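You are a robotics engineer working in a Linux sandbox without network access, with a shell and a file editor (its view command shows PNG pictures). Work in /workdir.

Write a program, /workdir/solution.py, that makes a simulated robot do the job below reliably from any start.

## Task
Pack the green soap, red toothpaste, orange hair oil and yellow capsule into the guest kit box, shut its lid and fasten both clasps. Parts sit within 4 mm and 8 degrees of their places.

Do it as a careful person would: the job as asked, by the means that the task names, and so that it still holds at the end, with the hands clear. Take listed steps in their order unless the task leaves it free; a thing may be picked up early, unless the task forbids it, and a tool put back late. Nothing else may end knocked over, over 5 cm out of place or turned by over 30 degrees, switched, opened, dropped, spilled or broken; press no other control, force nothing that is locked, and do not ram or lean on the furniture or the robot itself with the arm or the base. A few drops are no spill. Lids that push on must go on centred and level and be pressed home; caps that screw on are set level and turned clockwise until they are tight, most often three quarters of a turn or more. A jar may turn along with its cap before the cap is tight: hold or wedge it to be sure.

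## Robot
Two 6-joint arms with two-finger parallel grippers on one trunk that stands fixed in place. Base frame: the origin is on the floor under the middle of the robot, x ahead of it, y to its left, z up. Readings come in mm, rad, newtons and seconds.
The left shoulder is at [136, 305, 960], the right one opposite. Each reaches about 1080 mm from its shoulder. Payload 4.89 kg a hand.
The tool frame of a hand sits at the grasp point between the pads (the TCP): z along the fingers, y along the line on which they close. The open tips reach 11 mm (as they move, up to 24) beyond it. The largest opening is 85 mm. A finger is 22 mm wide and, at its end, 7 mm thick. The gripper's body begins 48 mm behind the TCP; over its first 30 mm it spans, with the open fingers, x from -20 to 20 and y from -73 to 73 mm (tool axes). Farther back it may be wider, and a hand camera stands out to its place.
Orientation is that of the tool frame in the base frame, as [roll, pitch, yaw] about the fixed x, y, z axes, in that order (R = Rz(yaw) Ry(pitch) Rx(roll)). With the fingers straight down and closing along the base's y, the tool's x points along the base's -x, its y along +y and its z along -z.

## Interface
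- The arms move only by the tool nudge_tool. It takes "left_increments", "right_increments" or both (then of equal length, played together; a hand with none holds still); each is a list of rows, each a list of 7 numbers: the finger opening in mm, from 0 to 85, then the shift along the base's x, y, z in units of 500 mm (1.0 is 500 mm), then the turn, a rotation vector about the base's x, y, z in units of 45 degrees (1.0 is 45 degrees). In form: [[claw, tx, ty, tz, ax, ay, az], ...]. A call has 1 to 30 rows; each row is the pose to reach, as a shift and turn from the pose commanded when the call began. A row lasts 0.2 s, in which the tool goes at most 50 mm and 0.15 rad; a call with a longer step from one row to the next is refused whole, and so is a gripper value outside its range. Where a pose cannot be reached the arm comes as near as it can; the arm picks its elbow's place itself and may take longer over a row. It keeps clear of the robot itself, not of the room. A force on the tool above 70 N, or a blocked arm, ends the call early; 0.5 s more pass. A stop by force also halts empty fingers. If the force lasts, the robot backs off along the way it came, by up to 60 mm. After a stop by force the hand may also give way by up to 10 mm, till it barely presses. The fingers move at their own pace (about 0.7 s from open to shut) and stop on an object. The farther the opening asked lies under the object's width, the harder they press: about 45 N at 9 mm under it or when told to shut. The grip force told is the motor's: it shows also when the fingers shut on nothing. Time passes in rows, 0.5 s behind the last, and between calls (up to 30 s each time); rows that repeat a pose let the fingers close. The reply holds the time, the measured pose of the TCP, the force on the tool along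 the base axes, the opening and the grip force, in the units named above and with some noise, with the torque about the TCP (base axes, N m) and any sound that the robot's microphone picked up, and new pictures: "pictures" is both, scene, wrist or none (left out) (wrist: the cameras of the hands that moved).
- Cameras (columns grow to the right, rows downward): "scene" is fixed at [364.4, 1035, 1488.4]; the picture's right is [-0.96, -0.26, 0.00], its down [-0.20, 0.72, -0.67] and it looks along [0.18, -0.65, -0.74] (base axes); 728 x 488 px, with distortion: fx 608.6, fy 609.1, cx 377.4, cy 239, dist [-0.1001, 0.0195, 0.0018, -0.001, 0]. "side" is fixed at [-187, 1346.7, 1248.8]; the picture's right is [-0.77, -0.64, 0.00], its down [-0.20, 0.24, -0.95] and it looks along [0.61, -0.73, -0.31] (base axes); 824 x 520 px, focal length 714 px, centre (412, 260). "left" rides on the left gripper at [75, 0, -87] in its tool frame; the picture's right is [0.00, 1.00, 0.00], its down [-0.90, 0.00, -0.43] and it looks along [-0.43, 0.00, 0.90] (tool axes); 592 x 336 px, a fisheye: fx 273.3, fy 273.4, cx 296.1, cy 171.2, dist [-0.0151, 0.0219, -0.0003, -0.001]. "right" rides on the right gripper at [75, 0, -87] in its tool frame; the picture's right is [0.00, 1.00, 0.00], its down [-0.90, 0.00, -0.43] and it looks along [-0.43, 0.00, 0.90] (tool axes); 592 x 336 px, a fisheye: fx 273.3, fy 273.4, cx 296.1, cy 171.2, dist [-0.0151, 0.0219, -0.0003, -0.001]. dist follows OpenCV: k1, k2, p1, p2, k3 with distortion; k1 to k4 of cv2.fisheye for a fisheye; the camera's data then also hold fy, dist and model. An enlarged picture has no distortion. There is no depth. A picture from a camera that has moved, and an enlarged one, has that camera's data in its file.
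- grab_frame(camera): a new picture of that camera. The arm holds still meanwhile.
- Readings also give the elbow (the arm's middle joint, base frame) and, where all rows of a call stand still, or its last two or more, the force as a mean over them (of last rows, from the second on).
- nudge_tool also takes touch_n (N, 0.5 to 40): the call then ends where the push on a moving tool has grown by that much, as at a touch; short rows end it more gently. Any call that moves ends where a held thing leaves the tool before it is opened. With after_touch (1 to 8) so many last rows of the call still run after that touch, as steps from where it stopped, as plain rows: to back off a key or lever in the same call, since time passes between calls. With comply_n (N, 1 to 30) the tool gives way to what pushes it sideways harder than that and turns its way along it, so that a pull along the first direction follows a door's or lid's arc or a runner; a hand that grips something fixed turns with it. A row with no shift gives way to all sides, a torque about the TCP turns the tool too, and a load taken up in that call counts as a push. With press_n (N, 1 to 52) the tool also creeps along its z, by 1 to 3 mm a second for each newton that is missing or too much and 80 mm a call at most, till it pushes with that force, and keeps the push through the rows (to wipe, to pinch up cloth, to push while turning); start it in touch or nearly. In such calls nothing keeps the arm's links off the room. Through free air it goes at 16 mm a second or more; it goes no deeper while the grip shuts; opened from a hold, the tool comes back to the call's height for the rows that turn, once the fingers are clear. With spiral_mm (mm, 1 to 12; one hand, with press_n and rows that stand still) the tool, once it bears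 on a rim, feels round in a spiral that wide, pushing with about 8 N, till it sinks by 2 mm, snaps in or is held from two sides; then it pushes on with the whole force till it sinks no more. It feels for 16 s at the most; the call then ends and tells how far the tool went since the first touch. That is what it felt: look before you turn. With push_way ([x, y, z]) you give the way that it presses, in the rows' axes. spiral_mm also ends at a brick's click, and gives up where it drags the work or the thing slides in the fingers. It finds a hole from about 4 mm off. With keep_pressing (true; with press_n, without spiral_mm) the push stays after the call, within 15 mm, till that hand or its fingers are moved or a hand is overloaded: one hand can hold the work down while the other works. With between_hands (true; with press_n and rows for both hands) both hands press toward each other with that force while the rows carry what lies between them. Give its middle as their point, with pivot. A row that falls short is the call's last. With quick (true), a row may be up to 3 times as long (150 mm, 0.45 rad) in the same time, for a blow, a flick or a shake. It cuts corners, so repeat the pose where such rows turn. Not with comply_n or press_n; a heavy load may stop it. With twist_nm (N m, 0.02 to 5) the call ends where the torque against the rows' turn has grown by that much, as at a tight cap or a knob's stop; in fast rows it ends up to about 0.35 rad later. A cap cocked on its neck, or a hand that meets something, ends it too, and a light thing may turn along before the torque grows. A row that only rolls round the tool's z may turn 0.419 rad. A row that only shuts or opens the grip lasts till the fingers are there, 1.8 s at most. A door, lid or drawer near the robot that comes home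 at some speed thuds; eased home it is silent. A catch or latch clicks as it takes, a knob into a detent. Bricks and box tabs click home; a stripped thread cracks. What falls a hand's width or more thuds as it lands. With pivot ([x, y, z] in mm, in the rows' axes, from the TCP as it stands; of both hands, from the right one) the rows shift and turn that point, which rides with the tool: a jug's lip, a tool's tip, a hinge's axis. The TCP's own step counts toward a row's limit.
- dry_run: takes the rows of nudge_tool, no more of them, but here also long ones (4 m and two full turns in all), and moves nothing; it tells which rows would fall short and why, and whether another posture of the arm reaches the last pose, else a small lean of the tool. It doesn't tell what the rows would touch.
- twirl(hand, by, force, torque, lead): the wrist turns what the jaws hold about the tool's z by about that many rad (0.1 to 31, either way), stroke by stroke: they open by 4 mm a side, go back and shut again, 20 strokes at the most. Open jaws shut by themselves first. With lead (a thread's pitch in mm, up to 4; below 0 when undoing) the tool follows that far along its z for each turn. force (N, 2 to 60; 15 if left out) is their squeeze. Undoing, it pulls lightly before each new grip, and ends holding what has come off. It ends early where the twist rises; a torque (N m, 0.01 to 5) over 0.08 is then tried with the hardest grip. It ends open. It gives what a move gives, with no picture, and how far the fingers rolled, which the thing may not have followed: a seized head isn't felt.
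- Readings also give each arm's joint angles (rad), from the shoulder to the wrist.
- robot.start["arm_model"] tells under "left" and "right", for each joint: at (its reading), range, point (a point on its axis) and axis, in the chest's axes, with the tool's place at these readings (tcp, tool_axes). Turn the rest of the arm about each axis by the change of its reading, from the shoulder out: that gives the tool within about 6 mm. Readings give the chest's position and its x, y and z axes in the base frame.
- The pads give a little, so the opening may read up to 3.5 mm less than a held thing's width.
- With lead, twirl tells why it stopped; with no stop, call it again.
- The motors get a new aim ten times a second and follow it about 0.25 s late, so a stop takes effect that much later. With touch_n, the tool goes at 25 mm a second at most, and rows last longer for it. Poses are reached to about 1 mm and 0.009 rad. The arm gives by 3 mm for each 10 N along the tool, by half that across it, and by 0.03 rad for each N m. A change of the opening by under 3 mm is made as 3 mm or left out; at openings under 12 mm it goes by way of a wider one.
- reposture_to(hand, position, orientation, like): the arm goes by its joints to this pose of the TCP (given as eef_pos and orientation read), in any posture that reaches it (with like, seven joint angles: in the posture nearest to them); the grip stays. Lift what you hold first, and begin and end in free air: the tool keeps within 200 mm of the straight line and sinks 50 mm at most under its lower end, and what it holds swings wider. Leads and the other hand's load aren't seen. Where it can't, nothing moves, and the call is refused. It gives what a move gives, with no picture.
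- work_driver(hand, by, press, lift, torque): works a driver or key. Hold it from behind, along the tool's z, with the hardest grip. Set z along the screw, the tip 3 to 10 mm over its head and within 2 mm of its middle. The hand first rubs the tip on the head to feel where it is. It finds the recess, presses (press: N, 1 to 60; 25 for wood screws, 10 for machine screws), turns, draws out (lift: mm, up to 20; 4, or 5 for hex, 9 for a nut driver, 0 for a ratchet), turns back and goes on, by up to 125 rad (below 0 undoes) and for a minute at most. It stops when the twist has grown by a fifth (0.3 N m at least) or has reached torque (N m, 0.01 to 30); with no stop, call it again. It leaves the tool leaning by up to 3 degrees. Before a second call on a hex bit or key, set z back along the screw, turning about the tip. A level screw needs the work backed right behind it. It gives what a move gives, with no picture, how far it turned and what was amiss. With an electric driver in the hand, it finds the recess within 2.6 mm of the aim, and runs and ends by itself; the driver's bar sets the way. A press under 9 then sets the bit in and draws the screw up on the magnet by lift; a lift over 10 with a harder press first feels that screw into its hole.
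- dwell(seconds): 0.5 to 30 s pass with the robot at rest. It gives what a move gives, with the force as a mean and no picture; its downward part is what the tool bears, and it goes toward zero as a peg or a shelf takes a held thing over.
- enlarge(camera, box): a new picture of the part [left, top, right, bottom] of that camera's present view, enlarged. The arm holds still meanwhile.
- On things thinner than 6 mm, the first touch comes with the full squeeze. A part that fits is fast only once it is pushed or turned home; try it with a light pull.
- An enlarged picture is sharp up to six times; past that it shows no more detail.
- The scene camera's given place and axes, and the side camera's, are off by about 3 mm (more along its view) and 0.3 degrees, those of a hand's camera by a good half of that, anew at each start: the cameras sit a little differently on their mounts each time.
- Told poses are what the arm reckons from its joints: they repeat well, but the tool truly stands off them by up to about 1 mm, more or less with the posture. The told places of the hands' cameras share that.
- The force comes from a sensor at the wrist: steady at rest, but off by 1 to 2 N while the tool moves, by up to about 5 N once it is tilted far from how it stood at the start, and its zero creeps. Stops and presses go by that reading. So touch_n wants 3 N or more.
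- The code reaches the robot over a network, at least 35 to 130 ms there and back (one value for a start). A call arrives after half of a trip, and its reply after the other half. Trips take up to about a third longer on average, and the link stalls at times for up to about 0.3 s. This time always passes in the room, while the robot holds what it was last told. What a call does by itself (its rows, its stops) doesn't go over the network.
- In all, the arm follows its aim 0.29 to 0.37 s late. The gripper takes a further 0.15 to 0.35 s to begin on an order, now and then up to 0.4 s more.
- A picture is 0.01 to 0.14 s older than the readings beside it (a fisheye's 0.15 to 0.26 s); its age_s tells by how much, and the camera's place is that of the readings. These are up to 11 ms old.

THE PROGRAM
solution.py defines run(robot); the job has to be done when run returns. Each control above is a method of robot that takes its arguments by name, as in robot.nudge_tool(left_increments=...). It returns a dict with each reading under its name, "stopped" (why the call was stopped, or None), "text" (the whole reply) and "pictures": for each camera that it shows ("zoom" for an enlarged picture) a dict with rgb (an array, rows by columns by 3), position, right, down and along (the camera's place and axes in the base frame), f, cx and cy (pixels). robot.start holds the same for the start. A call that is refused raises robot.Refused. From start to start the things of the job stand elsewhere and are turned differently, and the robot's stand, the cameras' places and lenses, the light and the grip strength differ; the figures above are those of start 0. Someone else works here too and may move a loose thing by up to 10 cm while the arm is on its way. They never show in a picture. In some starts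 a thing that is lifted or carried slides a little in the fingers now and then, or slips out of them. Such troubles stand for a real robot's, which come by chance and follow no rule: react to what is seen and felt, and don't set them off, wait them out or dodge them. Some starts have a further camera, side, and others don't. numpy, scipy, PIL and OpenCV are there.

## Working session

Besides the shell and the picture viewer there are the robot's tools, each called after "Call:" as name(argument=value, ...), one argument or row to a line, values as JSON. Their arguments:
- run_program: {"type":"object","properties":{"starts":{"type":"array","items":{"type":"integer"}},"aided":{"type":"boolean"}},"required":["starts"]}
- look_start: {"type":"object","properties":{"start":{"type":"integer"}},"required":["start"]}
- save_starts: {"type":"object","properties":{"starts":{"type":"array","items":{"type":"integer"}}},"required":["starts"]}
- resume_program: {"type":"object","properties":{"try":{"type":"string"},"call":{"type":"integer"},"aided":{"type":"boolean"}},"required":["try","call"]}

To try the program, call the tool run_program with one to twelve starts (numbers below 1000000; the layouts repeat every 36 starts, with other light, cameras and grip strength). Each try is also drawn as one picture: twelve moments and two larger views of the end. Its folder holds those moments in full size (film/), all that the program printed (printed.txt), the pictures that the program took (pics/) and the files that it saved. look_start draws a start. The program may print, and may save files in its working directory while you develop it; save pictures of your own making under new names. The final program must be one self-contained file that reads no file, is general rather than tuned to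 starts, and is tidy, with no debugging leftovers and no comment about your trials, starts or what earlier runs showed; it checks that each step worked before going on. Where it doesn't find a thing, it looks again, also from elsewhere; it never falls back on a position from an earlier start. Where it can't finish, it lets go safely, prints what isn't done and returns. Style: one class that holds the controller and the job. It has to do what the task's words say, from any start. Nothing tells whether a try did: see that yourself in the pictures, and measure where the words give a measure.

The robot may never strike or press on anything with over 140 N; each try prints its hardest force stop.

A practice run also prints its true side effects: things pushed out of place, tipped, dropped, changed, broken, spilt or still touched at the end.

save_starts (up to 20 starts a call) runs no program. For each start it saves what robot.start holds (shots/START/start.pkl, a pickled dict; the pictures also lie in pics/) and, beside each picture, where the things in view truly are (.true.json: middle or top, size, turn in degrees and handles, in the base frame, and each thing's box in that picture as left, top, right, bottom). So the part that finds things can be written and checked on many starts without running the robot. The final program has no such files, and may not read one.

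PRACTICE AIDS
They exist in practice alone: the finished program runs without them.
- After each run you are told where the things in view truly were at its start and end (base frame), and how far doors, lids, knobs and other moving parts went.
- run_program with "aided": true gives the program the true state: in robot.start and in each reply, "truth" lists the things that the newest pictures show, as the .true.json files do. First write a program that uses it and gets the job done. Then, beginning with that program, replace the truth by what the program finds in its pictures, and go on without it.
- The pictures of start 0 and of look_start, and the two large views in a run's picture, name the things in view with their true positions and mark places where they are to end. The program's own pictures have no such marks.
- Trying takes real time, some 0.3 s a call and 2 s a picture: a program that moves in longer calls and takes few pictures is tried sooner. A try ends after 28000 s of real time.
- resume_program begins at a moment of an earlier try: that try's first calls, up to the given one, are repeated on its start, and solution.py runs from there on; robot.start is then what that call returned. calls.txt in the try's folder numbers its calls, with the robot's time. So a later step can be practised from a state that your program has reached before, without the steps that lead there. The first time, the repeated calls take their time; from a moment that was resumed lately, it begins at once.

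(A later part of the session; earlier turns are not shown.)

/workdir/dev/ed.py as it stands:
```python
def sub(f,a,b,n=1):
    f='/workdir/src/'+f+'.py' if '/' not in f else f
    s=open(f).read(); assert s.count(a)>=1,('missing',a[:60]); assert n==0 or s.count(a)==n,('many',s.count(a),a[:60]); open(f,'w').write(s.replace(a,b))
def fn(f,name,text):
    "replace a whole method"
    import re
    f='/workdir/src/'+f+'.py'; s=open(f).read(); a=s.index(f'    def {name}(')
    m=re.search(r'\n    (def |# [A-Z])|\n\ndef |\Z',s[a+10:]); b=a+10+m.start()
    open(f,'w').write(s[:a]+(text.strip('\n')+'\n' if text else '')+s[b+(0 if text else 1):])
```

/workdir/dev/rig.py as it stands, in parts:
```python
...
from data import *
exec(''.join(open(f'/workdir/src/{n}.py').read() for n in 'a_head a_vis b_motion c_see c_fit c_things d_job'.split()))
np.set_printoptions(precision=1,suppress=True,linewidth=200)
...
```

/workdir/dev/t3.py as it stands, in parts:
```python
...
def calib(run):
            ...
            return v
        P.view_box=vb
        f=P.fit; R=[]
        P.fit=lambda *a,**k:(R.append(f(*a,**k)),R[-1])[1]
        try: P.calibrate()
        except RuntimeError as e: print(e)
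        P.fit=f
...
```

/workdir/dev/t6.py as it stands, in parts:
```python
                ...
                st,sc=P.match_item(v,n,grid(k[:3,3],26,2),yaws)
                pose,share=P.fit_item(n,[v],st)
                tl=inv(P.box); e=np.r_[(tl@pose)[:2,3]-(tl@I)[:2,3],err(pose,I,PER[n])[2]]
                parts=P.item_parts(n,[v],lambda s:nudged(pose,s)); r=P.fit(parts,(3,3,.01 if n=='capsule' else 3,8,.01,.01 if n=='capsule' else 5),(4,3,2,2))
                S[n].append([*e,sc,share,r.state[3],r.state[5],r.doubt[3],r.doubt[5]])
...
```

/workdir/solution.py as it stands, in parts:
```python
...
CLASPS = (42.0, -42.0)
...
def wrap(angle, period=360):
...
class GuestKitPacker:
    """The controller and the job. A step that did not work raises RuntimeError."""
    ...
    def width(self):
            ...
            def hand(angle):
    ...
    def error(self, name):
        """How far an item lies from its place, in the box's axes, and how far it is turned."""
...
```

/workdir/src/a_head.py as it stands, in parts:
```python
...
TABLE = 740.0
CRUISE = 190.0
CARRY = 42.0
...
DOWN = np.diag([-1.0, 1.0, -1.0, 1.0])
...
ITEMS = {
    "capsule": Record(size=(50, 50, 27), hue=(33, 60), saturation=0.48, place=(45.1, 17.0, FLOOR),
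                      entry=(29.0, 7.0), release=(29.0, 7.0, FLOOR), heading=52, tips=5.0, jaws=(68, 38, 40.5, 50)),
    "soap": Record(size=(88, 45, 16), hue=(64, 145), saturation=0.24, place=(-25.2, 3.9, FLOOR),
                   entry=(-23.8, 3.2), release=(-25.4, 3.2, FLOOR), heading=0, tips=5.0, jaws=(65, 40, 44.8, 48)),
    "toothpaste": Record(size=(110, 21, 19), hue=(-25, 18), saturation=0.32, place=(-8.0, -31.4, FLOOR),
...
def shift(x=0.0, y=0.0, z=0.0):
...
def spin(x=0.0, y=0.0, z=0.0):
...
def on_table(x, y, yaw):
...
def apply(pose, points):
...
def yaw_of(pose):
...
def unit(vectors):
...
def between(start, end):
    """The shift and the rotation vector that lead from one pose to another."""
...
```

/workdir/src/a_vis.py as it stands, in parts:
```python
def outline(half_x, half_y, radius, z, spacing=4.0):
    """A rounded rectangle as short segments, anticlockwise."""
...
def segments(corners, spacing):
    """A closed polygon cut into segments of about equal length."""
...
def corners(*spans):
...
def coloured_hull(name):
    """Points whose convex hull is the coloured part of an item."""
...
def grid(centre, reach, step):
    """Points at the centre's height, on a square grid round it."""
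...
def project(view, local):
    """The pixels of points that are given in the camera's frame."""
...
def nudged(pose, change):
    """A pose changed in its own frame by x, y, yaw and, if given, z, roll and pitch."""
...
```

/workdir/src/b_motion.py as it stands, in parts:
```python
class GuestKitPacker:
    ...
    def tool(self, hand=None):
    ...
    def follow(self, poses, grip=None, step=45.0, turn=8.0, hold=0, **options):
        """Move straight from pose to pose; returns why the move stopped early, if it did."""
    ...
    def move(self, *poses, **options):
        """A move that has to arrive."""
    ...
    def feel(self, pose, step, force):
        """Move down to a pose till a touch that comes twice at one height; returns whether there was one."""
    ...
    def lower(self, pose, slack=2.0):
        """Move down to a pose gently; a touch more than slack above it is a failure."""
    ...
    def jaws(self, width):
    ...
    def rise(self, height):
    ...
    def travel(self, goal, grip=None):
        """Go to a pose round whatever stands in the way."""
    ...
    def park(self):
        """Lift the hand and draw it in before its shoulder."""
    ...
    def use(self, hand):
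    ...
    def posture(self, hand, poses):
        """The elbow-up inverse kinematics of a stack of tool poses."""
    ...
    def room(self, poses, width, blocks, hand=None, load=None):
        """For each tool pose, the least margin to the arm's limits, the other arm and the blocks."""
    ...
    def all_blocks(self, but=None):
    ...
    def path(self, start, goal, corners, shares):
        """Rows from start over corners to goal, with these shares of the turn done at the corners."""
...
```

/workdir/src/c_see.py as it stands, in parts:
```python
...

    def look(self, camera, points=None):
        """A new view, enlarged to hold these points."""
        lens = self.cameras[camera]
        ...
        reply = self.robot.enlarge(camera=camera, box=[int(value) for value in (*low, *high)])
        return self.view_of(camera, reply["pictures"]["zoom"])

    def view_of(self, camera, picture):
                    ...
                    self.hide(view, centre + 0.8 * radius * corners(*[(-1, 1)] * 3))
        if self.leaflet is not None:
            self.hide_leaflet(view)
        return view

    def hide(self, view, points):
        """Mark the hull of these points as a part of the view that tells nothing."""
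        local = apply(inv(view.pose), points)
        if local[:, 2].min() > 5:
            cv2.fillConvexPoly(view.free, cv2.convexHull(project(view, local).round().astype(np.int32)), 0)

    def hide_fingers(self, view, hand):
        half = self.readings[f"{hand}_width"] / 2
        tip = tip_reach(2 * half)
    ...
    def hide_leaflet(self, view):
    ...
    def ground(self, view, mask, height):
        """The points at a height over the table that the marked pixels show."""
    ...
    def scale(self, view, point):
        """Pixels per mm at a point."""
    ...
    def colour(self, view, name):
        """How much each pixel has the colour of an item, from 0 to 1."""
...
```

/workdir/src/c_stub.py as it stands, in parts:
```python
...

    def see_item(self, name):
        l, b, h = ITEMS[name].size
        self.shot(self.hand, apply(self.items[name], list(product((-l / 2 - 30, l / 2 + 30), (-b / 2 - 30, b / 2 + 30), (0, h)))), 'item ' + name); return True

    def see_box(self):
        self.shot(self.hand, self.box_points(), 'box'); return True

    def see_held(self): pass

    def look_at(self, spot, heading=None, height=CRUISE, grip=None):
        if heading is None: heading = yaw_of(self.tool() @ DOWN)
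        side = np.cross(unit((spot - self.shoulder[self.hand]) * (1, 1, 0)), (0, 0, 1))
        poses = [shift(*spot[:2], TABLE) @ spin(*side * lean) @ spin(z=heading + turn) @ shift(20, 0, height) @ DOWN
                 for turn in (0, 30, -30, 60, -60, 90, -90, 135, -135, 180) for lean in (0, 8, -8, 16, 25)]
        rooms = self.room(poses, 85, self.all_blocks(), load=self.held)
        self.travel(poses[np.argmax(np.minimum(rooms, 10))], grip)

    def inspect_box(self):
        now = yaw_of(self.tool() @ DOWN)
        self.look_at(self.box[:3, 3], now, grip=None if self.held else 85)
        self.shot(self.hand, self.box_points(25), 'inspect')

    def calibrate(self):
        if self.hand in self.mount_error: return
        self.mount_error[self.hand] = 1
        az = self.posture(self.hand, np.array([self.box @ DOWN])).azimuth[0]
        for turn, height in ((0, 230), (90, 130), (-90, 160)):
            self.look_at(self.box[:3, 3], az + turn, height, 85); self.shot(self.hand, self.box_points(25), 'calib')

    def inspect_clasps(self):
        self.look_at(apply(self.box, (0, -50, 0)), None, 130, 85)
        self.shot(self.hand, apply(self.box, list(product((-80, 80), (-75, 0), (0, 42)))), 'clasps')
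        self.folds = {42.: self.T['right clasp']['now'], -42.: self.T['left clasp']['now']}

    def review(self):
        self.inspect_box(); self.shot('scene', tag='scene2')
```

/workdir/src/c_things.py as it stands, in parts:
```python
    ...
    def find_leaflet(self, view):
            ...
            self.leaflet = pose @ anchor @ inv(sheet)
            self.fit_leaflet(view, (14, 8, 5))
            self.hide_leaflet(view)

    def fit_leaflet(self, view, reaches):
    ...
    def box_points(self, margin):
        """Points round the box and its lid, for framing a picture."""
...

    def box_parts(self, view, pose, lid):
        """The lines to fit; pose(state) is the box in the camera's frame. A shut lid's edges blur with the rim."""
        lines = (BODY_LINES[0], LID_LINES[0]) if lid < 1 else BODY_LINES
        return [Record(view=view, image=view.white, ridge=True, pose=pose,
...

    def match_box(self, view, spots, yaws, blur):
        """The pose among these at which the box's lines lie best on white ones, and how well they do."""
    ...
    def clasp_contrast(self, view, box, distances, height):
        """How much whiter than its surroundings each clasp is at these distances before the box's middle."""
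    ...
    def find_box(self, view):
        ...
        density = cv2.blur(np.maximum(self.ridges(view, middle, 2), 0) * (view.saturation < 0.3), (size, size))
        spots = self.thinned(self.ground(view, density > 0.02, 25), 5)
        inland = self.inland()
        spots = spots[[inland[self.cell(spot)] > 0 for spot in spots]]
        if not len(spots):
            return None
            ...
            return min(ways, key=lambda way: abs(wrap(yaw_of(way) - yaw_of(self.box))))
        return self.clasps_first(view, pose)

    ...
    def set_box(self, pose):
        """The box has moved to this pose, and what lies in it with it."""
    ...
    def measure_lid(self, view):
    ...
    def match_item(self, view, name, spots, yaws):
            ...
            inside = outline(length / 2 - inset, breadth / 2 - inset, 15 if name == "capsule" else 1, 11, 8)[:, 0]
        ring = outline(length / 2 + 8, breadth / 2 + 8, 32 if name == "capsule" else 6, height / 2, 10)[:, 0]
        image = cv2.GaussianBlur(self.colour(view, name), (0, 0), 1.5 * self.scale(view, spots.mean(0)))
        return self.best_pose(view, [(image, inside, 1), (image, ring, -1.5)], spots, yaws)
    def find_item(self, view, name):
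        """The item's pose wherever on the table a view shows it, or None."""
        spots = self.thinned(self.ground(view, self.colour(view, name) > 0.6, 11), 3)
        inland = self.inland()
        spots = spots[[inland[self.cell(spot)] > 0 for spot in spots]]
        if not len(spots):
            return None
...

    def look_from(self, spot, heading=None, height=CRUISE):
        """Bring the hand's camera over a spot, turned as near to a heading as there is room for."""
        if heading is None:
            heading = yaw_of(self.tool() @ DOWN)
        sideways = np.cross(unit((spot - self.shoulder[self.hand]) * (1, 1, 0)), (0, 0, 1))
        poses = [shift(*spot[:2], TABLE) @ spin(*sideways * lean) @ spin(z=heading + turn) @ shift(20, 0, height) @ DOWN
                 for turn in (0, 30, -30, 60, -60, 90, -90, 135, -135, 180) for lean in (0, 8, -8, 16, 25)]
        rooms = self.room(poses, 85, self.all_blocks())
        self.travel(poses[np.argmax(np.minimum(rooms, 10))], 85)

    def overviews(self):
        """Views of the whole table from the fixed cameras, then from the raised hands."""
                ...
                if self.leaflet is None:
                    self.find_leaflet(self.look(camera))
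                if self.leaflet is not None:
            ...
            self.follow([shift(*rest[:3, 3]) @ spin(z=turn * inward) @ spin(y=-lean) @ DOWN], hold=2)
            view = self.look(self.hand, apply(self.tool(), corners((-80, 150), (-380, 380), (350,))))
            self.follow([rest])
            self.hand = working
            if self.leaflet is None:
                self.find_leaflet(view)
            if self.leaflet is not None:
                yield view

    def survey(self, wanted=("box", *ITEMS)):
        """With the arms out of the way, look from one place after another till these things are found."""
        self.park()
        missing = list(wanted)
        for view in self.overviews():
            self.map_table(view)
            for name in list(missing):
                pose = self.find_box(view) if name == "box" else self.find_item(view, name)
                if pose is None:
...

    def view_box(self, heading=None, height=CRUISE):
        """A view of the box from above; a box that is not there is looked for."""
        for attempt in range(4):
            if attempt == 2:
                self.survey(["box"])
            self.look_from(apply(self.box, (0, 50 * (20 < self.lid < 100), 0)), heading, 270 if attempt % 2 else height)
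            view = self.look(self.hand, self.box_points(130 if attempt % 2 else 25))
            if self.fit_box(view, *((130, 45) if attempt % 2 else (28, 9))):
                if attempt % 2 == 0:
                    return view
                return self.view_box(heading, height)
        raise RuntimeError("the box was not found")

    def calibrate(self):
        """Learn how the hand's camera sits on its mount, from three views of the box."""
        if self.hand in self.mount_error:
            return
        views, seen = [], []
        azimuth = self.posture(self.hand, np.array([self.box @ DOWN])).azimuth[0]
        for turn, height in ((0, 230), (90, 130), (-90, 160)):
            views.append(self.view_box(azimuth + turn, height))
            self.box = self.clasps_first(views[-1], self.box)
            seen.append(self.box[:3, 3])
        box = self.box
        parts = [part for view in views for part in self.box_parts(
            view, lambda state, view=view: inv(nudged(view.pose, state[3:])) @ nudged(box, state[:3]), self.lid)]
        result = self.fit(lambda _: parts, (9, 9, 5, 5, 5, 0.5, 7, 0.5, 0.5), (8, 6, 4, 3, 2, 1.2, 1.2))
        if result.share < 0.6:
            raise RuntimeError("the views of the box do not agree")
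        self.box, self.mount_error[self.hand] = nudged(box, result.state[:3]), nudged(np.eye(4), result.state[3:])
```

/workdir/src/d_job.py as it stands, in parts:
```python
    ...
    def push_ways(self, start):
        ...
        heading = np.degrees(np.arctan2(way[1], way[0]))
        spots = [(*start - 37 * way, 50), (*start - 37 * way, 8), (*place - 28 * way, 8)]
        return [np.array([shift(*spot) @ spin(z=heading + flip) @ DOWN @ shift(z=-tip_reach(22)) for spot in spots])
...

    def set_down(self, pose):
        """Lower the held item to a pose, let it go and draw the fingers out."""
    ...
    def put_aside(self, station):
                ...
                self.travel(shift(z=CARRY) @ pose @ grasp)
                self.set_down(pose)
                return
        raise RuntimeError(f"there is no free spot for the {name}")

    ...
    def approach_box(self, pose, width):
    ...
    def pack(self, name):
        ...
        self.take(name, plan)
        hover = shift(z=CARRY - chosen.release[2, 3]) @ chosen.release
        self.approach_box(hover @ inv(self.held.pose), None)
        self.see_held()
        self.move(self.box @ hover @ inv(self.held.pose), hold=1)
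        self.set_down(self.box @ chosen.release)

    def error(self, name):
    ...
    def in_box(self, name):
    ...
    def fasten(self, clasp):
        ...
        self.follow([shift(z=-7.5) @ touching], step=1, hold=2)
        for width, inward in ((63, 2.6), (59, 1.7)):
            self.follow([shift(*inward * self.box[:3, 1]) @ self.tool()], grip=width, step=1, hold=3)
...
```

View /workdir/dev/a.png

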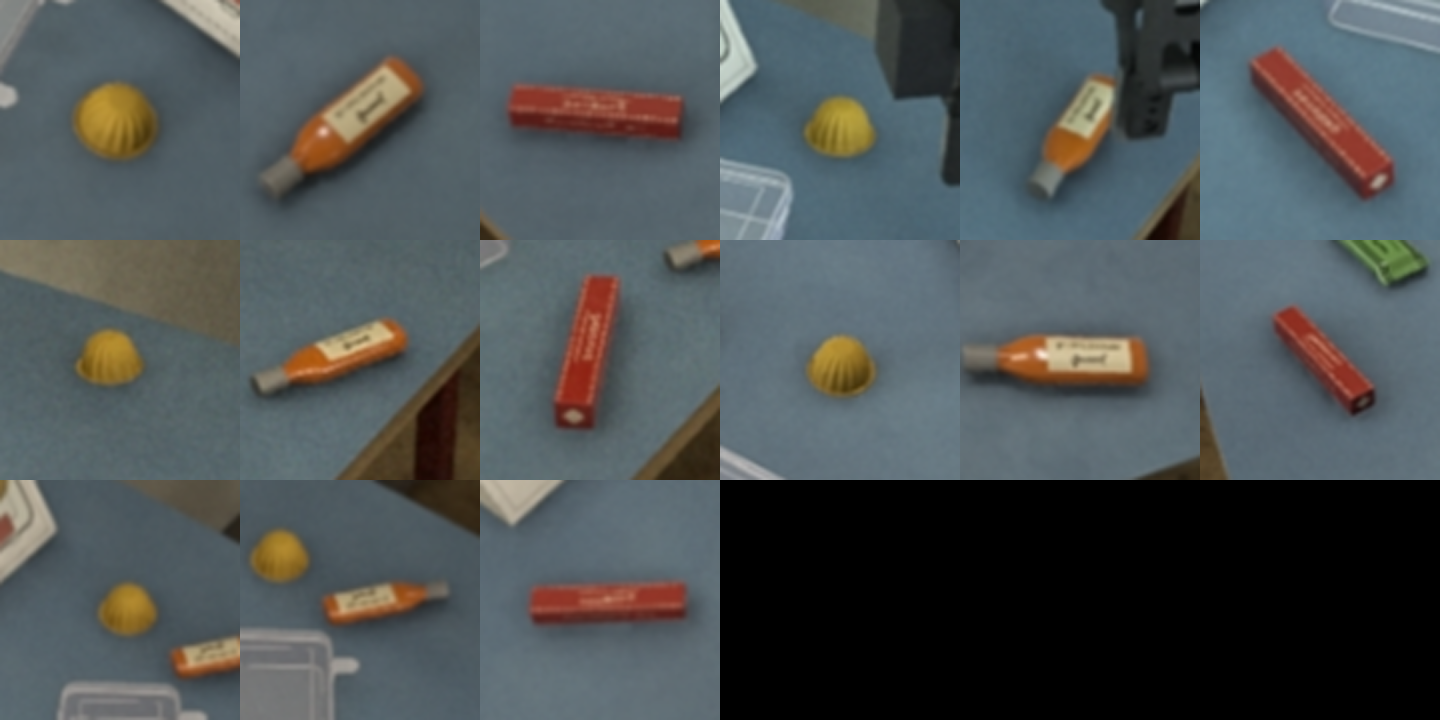

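```bash
cd /workdir && python - <<'EOF'
import sys; sys.path.insert(0,'dev')
from ed import *
fn('c_see','thinned','''
    def thinned(self, points, step):
        """One spot on the table's level for each grid cell that holds a point, the fullest cells first."""
        cells, counts = np.unique((points[:, :2] / step).round(), axis=0, return_counts=True)
        cells = cells[np.argsort(-counts)[:8000]]
        return np.c_[cells * step, np.full(len(cells), TABLE)]
''')
sub('c_see','''    def look(self, camera, points=None):
        """A new view, enlarged to hold these points."""''','''    def look(self, camera, points=None, with_leaflet=False):
        """A new view, enlarged to hold these points. The leaflet's pictures of the items are left out of it."""''')
sub('c_see','''        return self.view_of(camera, reply["pictures"]["zoom"])
''','''        view = self.view_of(camera, reply["pictures"]["zoom"])
        if not with_leaflet:
            self.hide(view, apply(self.leaflet @ spin(x=60), corners((-215, 215), range(8, 330, 20), (0,))))
        return view
''')
sub('c_see','''        if self.leaflet is not None:
            self.hide_leaflet(view)
''','')
fn('c_see','hide_leaflet','''
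    def hide_item(self, view, name, pose):
        length, breadth, height = ITEMS[name].size
        lines = [outline(length / 2 + 1, breadth / 2 + 1, 24 if name == "capsule" else 1, z)[:, 0] for z in (2, height - 2)]
        self.hide(view, apply(pose, np.vstack(lines)))
''')
fn('c_see','hide','''
    def hide(self, view, points):
        """Mark the hull of these points as a part of the view that tells nothing."""
        local = apply(inv(view.pose), points)
        local = local[local[:, 2] > 5]
        if len(local) > 2:
            cv2.fillConvexPoly(view.free, cv2.convexHull(project(view, local).round().astype(np.int32)), 0)
''')

sub('c_things','''            self.fit_leaflet(view, (14, 8, 5))
            self.hide_leaflet(view)
''','''            self.fit_leaflet([view], (14, 8, 5))
''')
fn('c_things','fit_leaflet','''
    def fit_leaflet(self, views, reaches):
        """Set the leaflet by the edges of its white sheet."""
        start = self.leaflet
        edges = apply(spin(x=60) @ shift(y=157), outline(210, 150.5, 1, 0, 12))
        parts = [Record(view=view, image=view.white, ridge=False, segments=edges,
                        pose=lambda state, view=view: inv(view.pose) @ nudged(start, state)) for view in views]
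        self.leaflet = nudged(start, self.fit(lambda _: parts, (2, 2, 0.5), reaches).state)
''')
fn('c_things','cell','''
    def cell(self, spots):
        """The index of a spot, or of many, in the map of the table."""
        cells = np.clip(np.asarray(spots)[..., 1::-1] / 10 + (120, 0), 0, np.array(self.table_map.shape) - 1)
        return tuple(cells.astype(int).T)

    def before_leaflet(self, points):
        """Those of the points that are over the table near the leaflet."""
        return points[self.table_map[self.cell(points)] & (norm(points - self.leaflet[:3, 3], axis=1) < 700)]
''')
sub('c_things','''        spots = self.thinned(self.ground(view, density > 0.02, 25), 5)
        inland = self.inland()
        spots = spots[[inland[self.cell(spot)] > 0 for spot in spots]]
''','''        spots = self.thinned(self.before_leaflet(self.ground(view, density > 0.02, 25)), 5)
''')
sub('c_things','''        spots = self.thinned(self.ground(view, self.colour(view, name) > 0.6, 11), 3)
        inland = self.inland()
        spots = spots[[inland[self.cell(spot)] > 0 for spot in spots]]
''','''        spots = self.thinned(self.before_leaflet(self.ground(view, self.colour(view, name) > 0.6, 11)), 3)
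''')
fn('c_things','fit_box','''
    def fit_box(self, view, start):
        """The box's exact pose near a rough one, or None if its lines are not there."""
        parts = self.box_parts(view, lambda state: inv(view.pose) @ nudged(start, state))
        result = self.fit(lambda _: parts, (5, 5, 3), (3, 2, 1.2) if self.hand in self.mount_error else (4, 3, 2.5))
        return nudged(start, result.state) if result.share > 0.4 and result.doubt.max() < 0.7 else None

    def locate_box(self, view, reach, turn):
        """Find the box near where it was last seen; returns whether it is there."""
        pose = self.box
        for span, step, turns, blur in ((reach, 4, np.arange(-turn, turn + 1, 3), 2), (6, 1.5, np.arange(-3, 4), 1)):
            pose, _ = self.match_box(view, grid(pose[:3, 3], span, step), yaw_of(pose) + turns, blur)
        pose = self.fit_box(view, pose)
        if pose is not None:
            self.set_box(pose)
        return pose is not None
''')
sub('c_things','def box_parts(self, view, pose, lid):','def box_parts(self, view, pose):')
sub('c_things','LID_LINES[0]) if lid < 1','LID_LINES[0]) if self.lid < 1')
sub('c_things','''        ring = outline(length / 2 + 8, breadth / 2 + 8, 32 if name == "capsule" else 6, height / 2, 10)[:, 0]
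''','''        ray = view.pose[:3, 3] - spots.mean(0)
        margin = 5 + 0.4 * height * norm(ray[:2]) / ray[2]
        ring = outline(length / 2 + margin, breadth / 2 + margin, 29 if name == "capsule" else 5, height / 2, 10)[:, 0]
''')
fn('c_things','item_parts','''
    def item_parts(self, name, view, start):
        """parts(state) for an item's coloured silhouette; the state is how far it lies from a pose."""
        hull = coloured_hull(name)
        size = 2 * int(1.3 * self.scale(view, start[:3, 3])) + 1
        image = cv2.morphologyEx(self.colour(view, name), cv2.MORPH_CLOSE, np.ones((size, size)))

        def pose(state):
            return inv(view.pose) @ nudged(start, state)

        def parts(state):
            pixels = project(view, apply(pose(state), hull)).astype(np.float32)
            ring = hull[cv2.convexHull(pixels, returnPoints=False).ravel()]
            return [Record(view=view, image=image, ridge=False, segments=segments(ring, 2.5), pose=pose)]

        return parts
''')
fn('c_things','fit_item','''
    def fit_item(self, view, name, start, share):
        """The exact pose of an item that lies flat near a rough one, or None if too little of its outline is there."""
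        result = self.fit(self.item_parts(name, view, start), (5, 5, 0.01 if name == "capsule" else 5), (6, 4, 2.5, 2))
        return nudged(start, result.state) if result.share > share and result.doubt[:2].max() < 1 else None

    def locate_item(self, view, name):
        """Find an item near where it was last known; returns whether it is there."""
        known = self.items[name]
        known = shift(z=ITEMS[name].place[2] * self.in_box(name)) @ on_table(*known[:2, 3], yaw_of(known))
        if name == "soap" and self.in_box(name) and self.in_box("hair oil"):
            pose = self.fit_item(view, name, known, 0.6)
            self.items[name] = known if pose is None else pose
            return True
        turns = np.zeros(1) if name == "capsule" else np.r_[-24:25:3, 156:205:3]
        start, score = self.match_item(view, name, grid(known[:3, 3], 26, 2), yaw_of(known) + turns)
        pose = self.fit_item(view, name, start, 0.4) if score > 0.35 else None
        if pose is not None:
            self.items[name] = pose
            self.hide_item(view, name, pose)
        return pose is not None
''')
sub('c_things','''                    self.find_leaflet(self.look(camera))''','''                    self.find_leaflet(self.look(camera, with_leaflet=True))''')
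sub('c_things','''            view = self.look(self.hand, apply(self.tool(), corners((-80, 150), (-380, 380), (350,))))
            self.follow([rest])
            self.hand = working
            if self.leaflet is None:
                self.find_leaflet(view)
            if self.leaflet is not None:
                yield view
''','''            field = apply(self.tool(), corners((-80, 150), (-380, 380), (350,)))
            if self.leaflet is None:
                self.find_leaflet(self.look(self.hand, field, with_leaflet=True))
            view = None if self.leaflet is None else self.look(self.hand, field)
            self.follow([rest])
            self.hand = working
            if view:
                yield view
''')
fn('c_things','look_from','''
    def look_from(self, spot, heading=None, height=CRUISE):
        """Bring the hand's camera over a spot, turned as near to a heading as there is room for."""
        if heading is None:
            heading = yaw_of(self.tool() @ DOWN)
        sideways = np.cross(unit((spot - self.shoulder[self.hand]) * (1, 1, 0)), (0, 0, 1))
        poses = [shift(*spot[:2], TABLE) @ spin(*sideways * lean) @ spin(z=heading + turn) @ shift(20, 0, height) @ DOWN
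                 for turn in (0, 30, -30, 60, -60, 90, -90, 135, -135, 180) for lean in (0, 8, -8, 16, 25)]
        rooms = self.room(poses, 85, self.all_blocks())
        self.travel(poses[np.argmax(np.minimum(rooms, 10))], None if self.held else 85)
''')
fn('c_things','see_box','''
    def see_item(self, name):
        """Find an item from just above it; returns whether it is there."""
        length, breadth, height = ITEMS[name].size
        field = corners((-length / 2 - 30, length / 2 + 30), (-breadth / 2 - 30, breadth / 2 + 30), (0, height))
        return self.locate_item(self.look(self.hand, apply(self.items[name], field)), name)

    def search_item(self, name):
        """Look for an item round the place where it was last known, then on the whole table."""
        spot = self.items[name][:3, 3]
        self.look_from(spot, height=260)
        pose = self.find_item(self.look(self.hand, grid(spot, 170, 170)), name)
        if pose is None:
            self.survey([name])
        else:
            self.items[name] = pose

    def see_load(self, view):
        """Learn how far the held item has slid along the fingers; more than a little is a failure."""
        name, start = self.held.name, self.tool() @ self.held.pose
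        spread = (6, 6, 0.01, 3) if name == "capsule" else (6, 1, 1, 3, 0.01, 5)
        result = self.fit(self.item_parts(name, view, start), spread, (9, 5, 3, 2))
        if result.share < 0.4 or abs(result.state[3:]).max() > 6 or norm(result.state[:2]) > 8:
            raise RuntimeError(f"the {name} has slid in the fingers")
        if norm(result.state[:2]) > 2.5:
            self.held.pose = nudged(self.held.pose, result.state[:2])

    def see_box(self):
        """Whether the box is where it was, seen from where the hand is."""
        view = self.look(self.hand, self.box_points(12))
        if self.held:
            self.see_load(view)
            self.hide_item(view, self.held.name, self.tool() @ self.held.pose)
        pose = self.fit_box(view, self.box)
        return pose is not None and norm(between(self.box, pose)) < 2.5
''')
fn('c_things','view_box','''
    def view_box(self, heading=None, height=CRUISE):
        """A view of the box from above; a box that is not there is looked for."""
        for _ in range(3):
            self.look_from(apply(self.box, (0, 50 * (20 < self.lid < 100), 0)), heading, height)
            view = self.look(self.hand, self.box_points(25))
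            if self.locate_box(view, 28, 9):
                return view
            self.look_from(self.box[:3, 3], height=280)
            if not self.locate_box(self.look(self.hand, grid(self.box[:3, 3], 190, 190)), 120, 45):
                self.survey(["box"])
        raise RuntimeError("the box was not found")

    def inspect_box(self):
        """Look at the box, at its lid and, if that is open, at what lies in it."""
        view = self.view_box()
        self.measure_lid(view)
        for name in reversed(ITEMS):
            if self.lid > 100 and self.in_box(name) and not self.held and not self.locate_item(view, name):
                self.search_item(name)

    def inspect_clasps(self):
        """An open clasp stands out from the front wall, a fastened one lies flat on it."""
        self.inspect_box()
        self.look_from(apply(self.box, (0, -45, 0)), yaw_of(self.box) + 180 * round(yaw_of(inv(self.box) @ self.tool() @ DOWN) / 180), 150)
        view = self.look(self.hand, apply(self.box, corners((-80, 80), (-80, -20), (0, 42))))
        contrast = self.clasp_contrast(view, self.box, np.arange(46, 66, 0.5), 25)
        self.contrast = contrast

    def review(self):
        """After a mishap, look again at the items on the table and at the box."""
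        self.survey([name for name in ITEMS if not self.in_box(name)])
        self.use(self.packer)
        self.inspect_box()
''')
fn('c_things','calibrate','''
    def calibrate(self):
        """Learn how the hand's camera sits on its mount, from three views of the box; they also place the leaflet."""
        if self.hand in self.mount_error:
            return
        views, leaflet_views = [], []
        azimuth = self.posture(self.hand, np.array([self.box @ DOWN])).azimuth[0]
        for turn, height in ((0, 230), (90, 130), (-90, 160)):
            views.append(self.view_box(azimuth + turn, height))
            foot = apply(self.leaflet, corners((-220, 0, 220), (-20, 60), (0, 100)))
            leaflet_views.append(self.look(self.hand, foot, with_leaflet=True))
        box = self.clasps_first(views, self.box)
        parts = [part for view in views for part in self.box_parts(
            view, lambda state, view=view: inv(nudged(view.pose, state[3:])) @ nudged(box, state[:3]))]
        result = self.fit(lambda _: parts, (9, 9, 5, 5, 5, 0.5, 7, 0.5, 0.5), (8, 6, 4, 3, 2, 1.2, 1.2))
        if result.share < 0.55:
            raise RuntimeError("the views of the box do not agree")
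        self.box, self.mount_error[self.hand] = nudged(box, result.state[:3]), nudged(np.eye(4), result.state[3:])
        self.fit_leaflet(leaflet_views, (22, 14, 8, 5))
''')
fn('c_things','clasps_first','''
    def clasps_first(self, views, pose):
        """Of the two ways round, the one that has the open clasps at the front."""
        return max((pose, pose @ spin(z=180)),
                   key=lambda way: sum(self.clasp_contrast(view, way, (56, 60, 64), 39).mean() for view in views))
''')
sub('c_things','self.clasps_first(view, pose)','self.clasps_first([view], pose)')
sub('c_things','''        self.park()
        missing = list(wanted)
''','''        missing = list(wanted)
        if not missing:
            return
        self.park()
''')

# manipulation
sub('d_job','(*start - 37 * way, 50), (*start - 37 * way, 8)','(*start - 33 * way, 50), (*start - 33 * way, 8)')
sub('d_job','((63, 2.6), (59, 1.7)):','((63, 2.6), (59, 1.7), (55, 1.7)):')
sub('d_job','''        hover = shift(z=CARRY - chosen.release[2, 3]) @ chosen.release
        self.approach_box(hover @ inv(self.held.pose), None)
        self.see_held()
        self.move(self.box @ hover @ inv(self.held.pose), hold=1)
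        self.set_down(self.box @ chosen.release)
''','''        hover, inside = (shift(*(*ITEMS[name].entry, z) - chosen.release[:3, 3]) @ chosen.release
                         for z in (CARRY, chosen.release[2, 3] + 3))
        self.approach_box(hover @ inv(self.held.pose), None)
        hover, inside, release = self.box @ [hover, inside, chosen.release] @ inv(self.held.pose)
        self.move(hover, hold=1)
        self.lower(inside)
        self.move(shift(z=3) @ release, step=1.5)
        self.lower(release, slack=3)
        self.release()
''')
fn('d_job','set_down','''
    def release(self):
        """Let the held item go and draw the fingers out."""
        name = self.held.name
        self.items[name], self.held = self.tool() @ self.held.pose, None
        self.jaws(ITEMS[name].jaws[3])
        self.rise(50)
''')
sub('d_job','''                self.set_down(pose)
                return
''','''                self.feel(shift(z=-1) @ pose @ grasp, 4, 5)
                return self.release()
''')
EOF
python dev/t1.py
```

```text
0 L4.72 B0.64 c1.0 s0.98 t1.0 h0.98 3s
1 L4.67 [-10.   6.   1.] B0.49 c1.0 s0.97 t0.99 h0.99 3s
2 L1.57 NO LEAFLET
3 L4.6 [8. 6. 0.] B0.25 BAD None c1.0 s0.94 t0.98 h0.9 3s
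4 L4.92 [-1.  9.  0.] B0.52 c1.0 s0.98 t1.0 h1.0 3s
5 L4.83 [-2. -1. -0.] B0.58 c0.98 s0.95 t1.0 h0.95 3s
6 L4.77 [0. 8. 0.] B0.81 c1.0 s0.99 t1.0 h0.9 3s
7 L4.64 [ 1. -3. -1.] B0.43 BAD [-218.9 -154.3  174. ] c1.0 s0.97 t1.0 h0.98 2s
8 L2.03 NO LEAFLET
9 L4.59 [1. 7. 0.] B0.51 c1.0 s0.99 t0.99 BAD [166.5 127.1 -45. ] h1.0 2s
10 L4.79 [-4.  7. -0.] B0.48 c1.0 s0.95 t0.96 h0.91 2s
11 L3.93 [ 2. 13. -0.] B0.41 BAD None c1.0 s0.96 t0.98 h0.97 2s
12 L4.69 [ 3. 11. -1.] B0.72 c1.0 s0.99 t0.99 h0.97 3s
13 L4.35 [  2. -10.  -0.] B0.23 BAD None c1.0 s0.82 t1.0 h1.0 3s
14 L4.88 [-7. -4.  1.] B0.49 BAD [316.1   4.5 157. ] c1.0 s0.97 t1.0 h0.99 3s
15 L4.19 [-3.  1. -1.] B0.62 c1.0 s0.99 t1.0 h0.68 BAD [ 18.1  30.1 -99. ] 3s
16 L4.24 [ 6. -0.  1.] B0.21 BAD None c1.0 s0.94 t1.0 h0.69 BAD [-219.4  154.4   28. ] 3s
17 L4.59 [-5.  5.  0.] B0.63 c1.0 s0.98 t1.0 h0.98 3s
18 L4.7 [-0. 16.  0.] B0.32 BAD None c1.0 s0.99 t1.0 h0.95 3s
19 L4.63 [1. 4. 0.] B0.6 c1.0 s0.94 t1.0 h0.96 3s
20 L4.59 [3. 3. 0.] B0.44 c1.0 s0.92 t1.0 h0.98 2s
21 L4.68 [-3. -4.  0.] B0.35 BAD None c1.0 s0.97 t0.98 h0.94 3s
22 L2.81 NO LEAFLET
23 L4.79 [-9. -4.  0.] B0.66 c1.0 s0.98 t1.0 h0.99 3s
24 L4.61 [ 2.  3. -0.] B0.5 BAD [264.1 207.1  17. ] c1.0 s0.93 t1.0 h0.85 3s
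25 L4.7 [ 3. -6. -1.] B0.51 c1.0 s0.99 t0.98 BAD [-303.9   87.2  -84. ] h0.98 3s
26 L4.51 [-1.  9. -0.] B0.58 c1.0 s0.99 t0.99 h0.98 3s
27 L4.69 [ 8.  9. -1.] B0.75 c1.0 s0.96 t0.92 h0.99 3s
28 L4.96 [ 1. 11. -0.] B0.74 c0.96 s0.99 t1.0 h0.88 3s
29 L4.6 [-1.  5.  1.] B0.2 BAD None c1.0 s0.92 t1.0 h1.0 3s
30 L4.25 [-0. -1.  0.] B0.68 c1.0 s0.97 t0.98 h0.96 3s
31 L4.56 [4. 1. 0.] B0.58 c1.0 s0.96 t1.0 h0.97 3s
32 L4.39 [-2. -2. -1.] B0.55 c1.0 s0.89 t1.0 h1.0 3s
33 L4.56 [-2.  2. -0.] B0.53 c1.0 s0.99 t1.0 h0.59 2s
34 L4.9 [ 1. -6. -0.] B0.33 BAD None c1.0 s0.91 t1.0 h0.99 2s
35 L4.69 [-1. -2. -0.] B0.72 c1.0 s0.97 t1.0 h0.91 3s
37 L4.63 [1. 4. 1.] B0.38 BAD None c1.0 s0.91 t1.0 h0.99 2s
42 L4.95 [-9. -2.  0.] B0.92 c1.0 s0.99 t1.0 h0.84 3s
47 L4.13 [ 7. 16.  0.] B0.54 BAD [ 257.6  173.5 -135. ] c1.0 s0.98 t1.0 h0.57 3s
48 L4.93 [-5. -8.  0.] B0.62 c1.0 s0.97 t1.0 h0.97 2s
41 L4.22 [ 5.  9. -0.] B0.4 BAD None c1.0 s0.74 t0.99 h0.74 2s
43 L4.39 [-8.  2. -0.] B0.71 c1.0 s0.98 t0.99 h0.99 2s
49 L4.71 [ 8. -0.  0.] B0.38 BAD None c1.0 s0.96 t1.0 h0.97 2s
51 L4.48 [-6.  4. -1.] B0.81 c1.0 s0.97 t1.0 h0.89 2s
52 L4.73 [1. 2. 1.] B0.49 c1.0 s0.88 t1.0 h0.91 2s
53 L4.73 [1. 5. 1.] B0.81 c1.0 s0.97 t0.99 h0.78 BAD [122.3 285.7   6. ] 2s
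56 L4.31 [ 4. -2. -0.] B0.71 c1.0 s0.99 t1.0 h0.96 2s
74 L4.94 B0.71 c1.0 s0.97 t1.0 h0.99 3s
```

```bash
cd /workdir && ls runs/015_start43 runs/015_start43/pics | head -70 | tr '\n' ' '; df -h . | tail -1; du -sh runs; cat runs/015_start43/pics/$(ls runs/015_start43/pics | grep zoom.json | head -1) | head -c 900; cat dev/fake.py
```

```text
runs/015_start43: calls.txt film film.png log.txt pics printed.txt solution.py v001.pkl v002.pkl v003.pkl v004.pkl v005.pkl v006.pkl v007.pkl v008.pkl v009.pkl v010.pkl v011.pkl v012.pkl v013.pkl v014.pkl v015.pkl v016.pkl v017.pkl v018.pkl v019.pkl v020.pkl v021.pkl v022.pkl v023.pkl v024.pkl v025.pkl v026.pkl v027.pkl v028.pkl v029.pkl v030.pkl v031.pkl v032.pkl v033.pkl v034.pkl v035.pkl v036.pkl v037.pkl v038.pkl  runs/015_start43/pics: 000_left.json 000_left.png 000_right.json 000_right.png 000_scene.json 000_scene.png 000_side.json 000_side.png 004_zoom.json 004_zoom.png 005_zoom.json 005_zoom.png 006_zoom.json 006_zoom.png 007_zoom.json 007_zoom.png 011_zoom.json 011_zoom.png 013_zoom.json 013_zoom.png 016_zoom.json 016_zoom.png /dev/vda        252G  2.3G   79G   3% /
688M	runs
{"position": [1183.3, -178.8, 1487.4], "right": [-0.2459, 0.9693, 0.0], "down": [0.669, 0.1697, -0.7237], "along": [-0.7014, -0.1779, -0.6902], "f": 568.4, "cx": 375.7, "cy": 238.6, "age_s": 0.096}# kinematic fake robot: checks the planner on all layouts
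import sys,pickle,time,numpy as np
sys.path[:0]=['/workdir','/workdir/dev']
import solution as S
from list import truth
from scipy.spatial.transform import Rotation as R
S.log=lambda *a:None
class Rob:
    class Refused(Exception): pass
    def __init__(s,k):
        s.start=pickle.load(open(f'/workdir/shots/{k}/start.pkl','rb')); s.start['truth']=list(truth(k).values()); s.r={k:v for k,v in s.start.items() if k!='pictures'}; s.t=0; s.n=0
    def nudge_tool(s,**k):
        h='left' if 'left_increments' in k else 'right'; rows=np.array(k[h+'_increments']); row=rows[-1]
        d=np.diff(np.vstack([np.zeros(7),rows]),axis=0); assert np.linalg.norm(d[:,1:4],axis=1).max()*500<=50
        s.r[h+'_eef_pos']=np.array(s.r[h+'_eef_pos'])+row[1:4]*500
        s.r[h+'_orientation']=(R.from_rotvec(row[4:]*np.pi/4)*R.from_euler('xyz',s.r[h+'_orientation'])).as_euler('xyz')
        s.r[h+'_width']={7:12.9,11:12.9,38:40.9,40:44.8,18:20.7,24:27.2}.get(row[0],row[0]); s.r['text']='click'
        s.r['stopped']='touch' if k.get('touch_n') and np.linalg.norm(d[-1,1:4])*500<1.1 else None
        s.t+=.2*len(rows)+.5; s.n+=1
        return s.r
class P(S.GuestKitPacker):
    def shot(s,camera,points=None,tag=''):
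        s.count+=1
        if tag=='scene':
            T=s.T
            for k,n in zip(S.ITEMS,('yellow coffee capsule','green wrapped soap','red toothpaste carton','orange hair oil bottle')): s.items[k]=S.on_table(*T[n]['centre'][:2],T[n]['yaw'])
            s.box=S.on_table(*T['guest kit box']['centre'][:2],T['guest kit box']['yaw'])@S.shift(y=1.5)
        if s.in_box('toothpaste'): s.items['toothpaste'][2,3]=743.5
    def inspect_clasps(s): pass
    def relocate(s,n,st):
        a=s.items[n][:2,3]; super().relocate(n,st); s.ev.append(f'rel {n}/{s.hand[0]} {np.linalg.norm(s.items[n][:2,3]-a):.0f}')
    def slide_box(s,st):
        d=(st-s.box)[:2,3]
        if np.linalg.norm(d)>4: s.ev.append(f'slide {d.round()}')
        super().slide_box(st)
    def route(s,g,grip):
        t=time.time(); r=super().route(g,grip)
        if s.held and r[:,2,3].max()>850: s.ev.append('HIGH '+s.held.name)
        if time.time()-t>.6: s.ev.append(f'slow route {time.time()-t:.1f}')
        return r
for k in map(int,sys.argv[1:]) if sys.argv[1:] else range(36):
    r=Rob(k); p=P(r); p.ev=[]; t=time.time()
    import io,contextlib
    o=io.StringIO()
    with contextlib.redirect_stdout(o): p.run()
    print(k,p.packer,p.ev,f'{r.t:.0f}s {r.n} calls {p.count} pics cpu {time.time()-t:.1f}',o.getvalue().replace('The guest kit is packed and fastened.','').strip()[:200])
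```

```bash
cd /workdir && python - <<'EOF'
import sys; sys.path.insert(0,'dev')
from ed import *
sub('c_things','def look_from(self, spot, heading=None, height=CRUISE):','def look_from(self, spot, heading=None, height=CRUISE, back=20):')
sub('c_things','shift(20, 0, height) @ DOWN','shift(back, 0, height) @ DOWN')
fn('c_things','inspect_clasps','''
    def inspect_clasps(self):
        """Seen from right above, an open clasp stands out from the front wall and a fastened one does not."""
        self.inspect_box()
        self.look_from(apply(self.box, (0, -52, 0)), height=160, back=62)
        view = self.look(self.hand, apply(self.box, corners((-80, 80), (-95, -10), (0, 42))))
        contrast = self.clasp_contrast(view, self.box, (55, 56, 64), 25)
        for clasp, (*near, far) in zip(CLASPS, contrast):
            self.folds[clasp] = 0.0 if np.mean(near) < 0.12 else 30.0 if far < 0.12 else 95.0
''')
EOF
cat > dev/tail_debug.py <<'EOF'


import pickle as _p, sys as _s, copy as _c, traceback as _tb
np.set_printoptions(precision=1, suppress=True, linewidth=200)
_f = {}
_N = dict(zip(ITEMS, ('yellow coffee capsule', 'green wrapped soap', 'red toothpaste carton', 'orange hair oil bottle')))
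_T = {}
def log(*a):
    if 'l' not in _f: _f['l'] = open('log.txt', 'w', buffering=1)
    print(*a, file=_f['l'])
def _tbox(): b = _T['guest kit box']; return on_table(*b['centre'][:2], b['yaw']) @ shift(y=1.5)
def _e(A, B, per=360): D = inv(B) @ A; return np.r_[D[:2, 3], wrap(yaw_of(D), per)]
def _titem(k): t = _T[_N[k]]; return shift(z=t['foot_top_z'][0] - 740) @ on_table(*t['centre'][:2], t['yaw'])
def _state(self):
    o = f'box {self.box[:2, 3]} {yaw_of(self.box):.0f} lid {self.lid}'
    if 'guest kit box' in _T: o += f" (E{_e(self.box, _tbox())} lid {_T.get('guest box lid', {}).get('now')})"
    for k in self.items:
        if self.in_box(k):
            e, t = self.error(k); o += f' {k[0]}{np.r_[e, t]}'
            if _N[k] in _T and 'guest kit box' in _T: o += f"(T{(inv(_tbox()) @ _titem(k))[:3, 3] - ITEMS[k].place} tilt {_T[_N[k]].get('tilt')})"
    return o
class _Robot:
    def __init__(s, r): s.r = r; _T.update({t['name']: t for t in r.start.get('truth') or []})
    def __getattr__(s, n): return getattr(s.r, n)
    def enlarge(s, **k):
        r = s.r.enlarge(**k); _T.update({t['name']: t for t in r.get('truth') or []}); return r
def _wrap(name):
    fn = getattr(GuestKitPacker, name)
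    def w(self, *a, **k):
        if name == 'look':
            if 'm' not in _f: _f['m'] = open('meta.pkl', 'wb', buffering=0); _f['n'] = -1
            _f['n'] += 1
            st = _c.deepcopy({n: v for n, v in vars(self).items() if n not in ('robot', 'cameras', 'readings')})
            st['readings'] = {n: v for n, v in self.readings.items() if n not in ('pictures', 'truth')}
        elif name not in _QUIET: log(name, *[x for x in a if isinstance(x, (str, float, int, list))], self.hand[0], 't', round(self.readings['time']))
        try: r = fn(self, *a, **k)
        except RuntimeError as e:
            if not hasattr(e, 'seen'): log('  !!', name, str(e)[:120], '#', _f.get('n')); e.seen = 1
            raise
        n = _f.get('n')
        if name == 'look': _p.dump(dict(tag=_s._getframe(1).f_code.co_name, camera=a[0], state=st, truth=dict(_T)), _f['m'])
        if name == 'choose_station' and norm((r - self.box)[:2, 3]): log('  station', self.packer, (r - self.box)[:2, 3])
        if name == 'inspect_box': log(f'  #{n}', _state(self))
        if name in ('see_item', 'see_box', 'locate_box') and not r: log(f'  #{n}', name, 'FALSE')
        if name == 'clasp_contrast' and _s._getframe(1).f_code.co_name == 'inspect_clasps': log(f'  #{n} clasps', (r * 100).round().tolist(), [_T.get(c, {}).get('now') for c in ('right clasp', 'left clasp')])
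        if name == 'fit' and _s._getframe(1).f_code.co_name == 'see_load' and (norm(r.state) > 3.5 or r.share < .6): log(f'  #{n} load', r.state, round(r.share, 2))
        if name in ('survey', 'calibrate') and self.leaflet is not None:
            log(f'  #{n}', name, 'leaflet', self.leaflet[:2, 3].round(), round(yaw_of(self.leaflet)), *([_e(self.leaflet, on_table(*_T['leaflet']['centre'][:2], _T['leaflet']['yaw']) @ shift(y=-103))] if 'leaflet' in _T else []))
        if name == 'follow':
            x = [l[:90] for l in self.readings['text'].split('\n') if l.startswith(('heard', 'stopped'))]
            e = between(self.tool(), a[0][-1])
            F = np.array(self.readings[self.hand + '_ft_force'])
            if x or norm(e[0]) > 1.5 or norm(F) > 6: log('    ', self.readings['time'], 'err', e[0], 'F', F, 'w', self.width(), *x)
        return r
    w.__name__ = name
    setattr(GuestKitPacker, name, w)
_QUIET = 'follow look inspect_box see_item see_box locate_box clasp_contrast fit calibrate choose_station travel take'.split()
for _n in _QUIET + 'survey search_item relocate slide_box swing pack adjust fasten let_go put_aside review'.split(): _wrap(_n)
def run(robot):
    _f.clear(); _T.clear()
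    try: GuestKitPacker(_Robot(robot)).run()
    except Exception: log(_tb.format_exc()); raise
EOF
cat > dev/build.sh <<'EOF'
#!/bin/bash
cd /workdir; cat src/{a_head,a_vis,b_motion,c_see,c_fit,c_things,d_job}.py > solution.py
[ "$1" = debug ] && cat dev/tail_debug.py >> solution.py
python -m py_compile solution.py && wc -l solution.py
EOF
chmod +x dev/build.sh; dev/build.sh debug
```

```text
1431 solution.py
```

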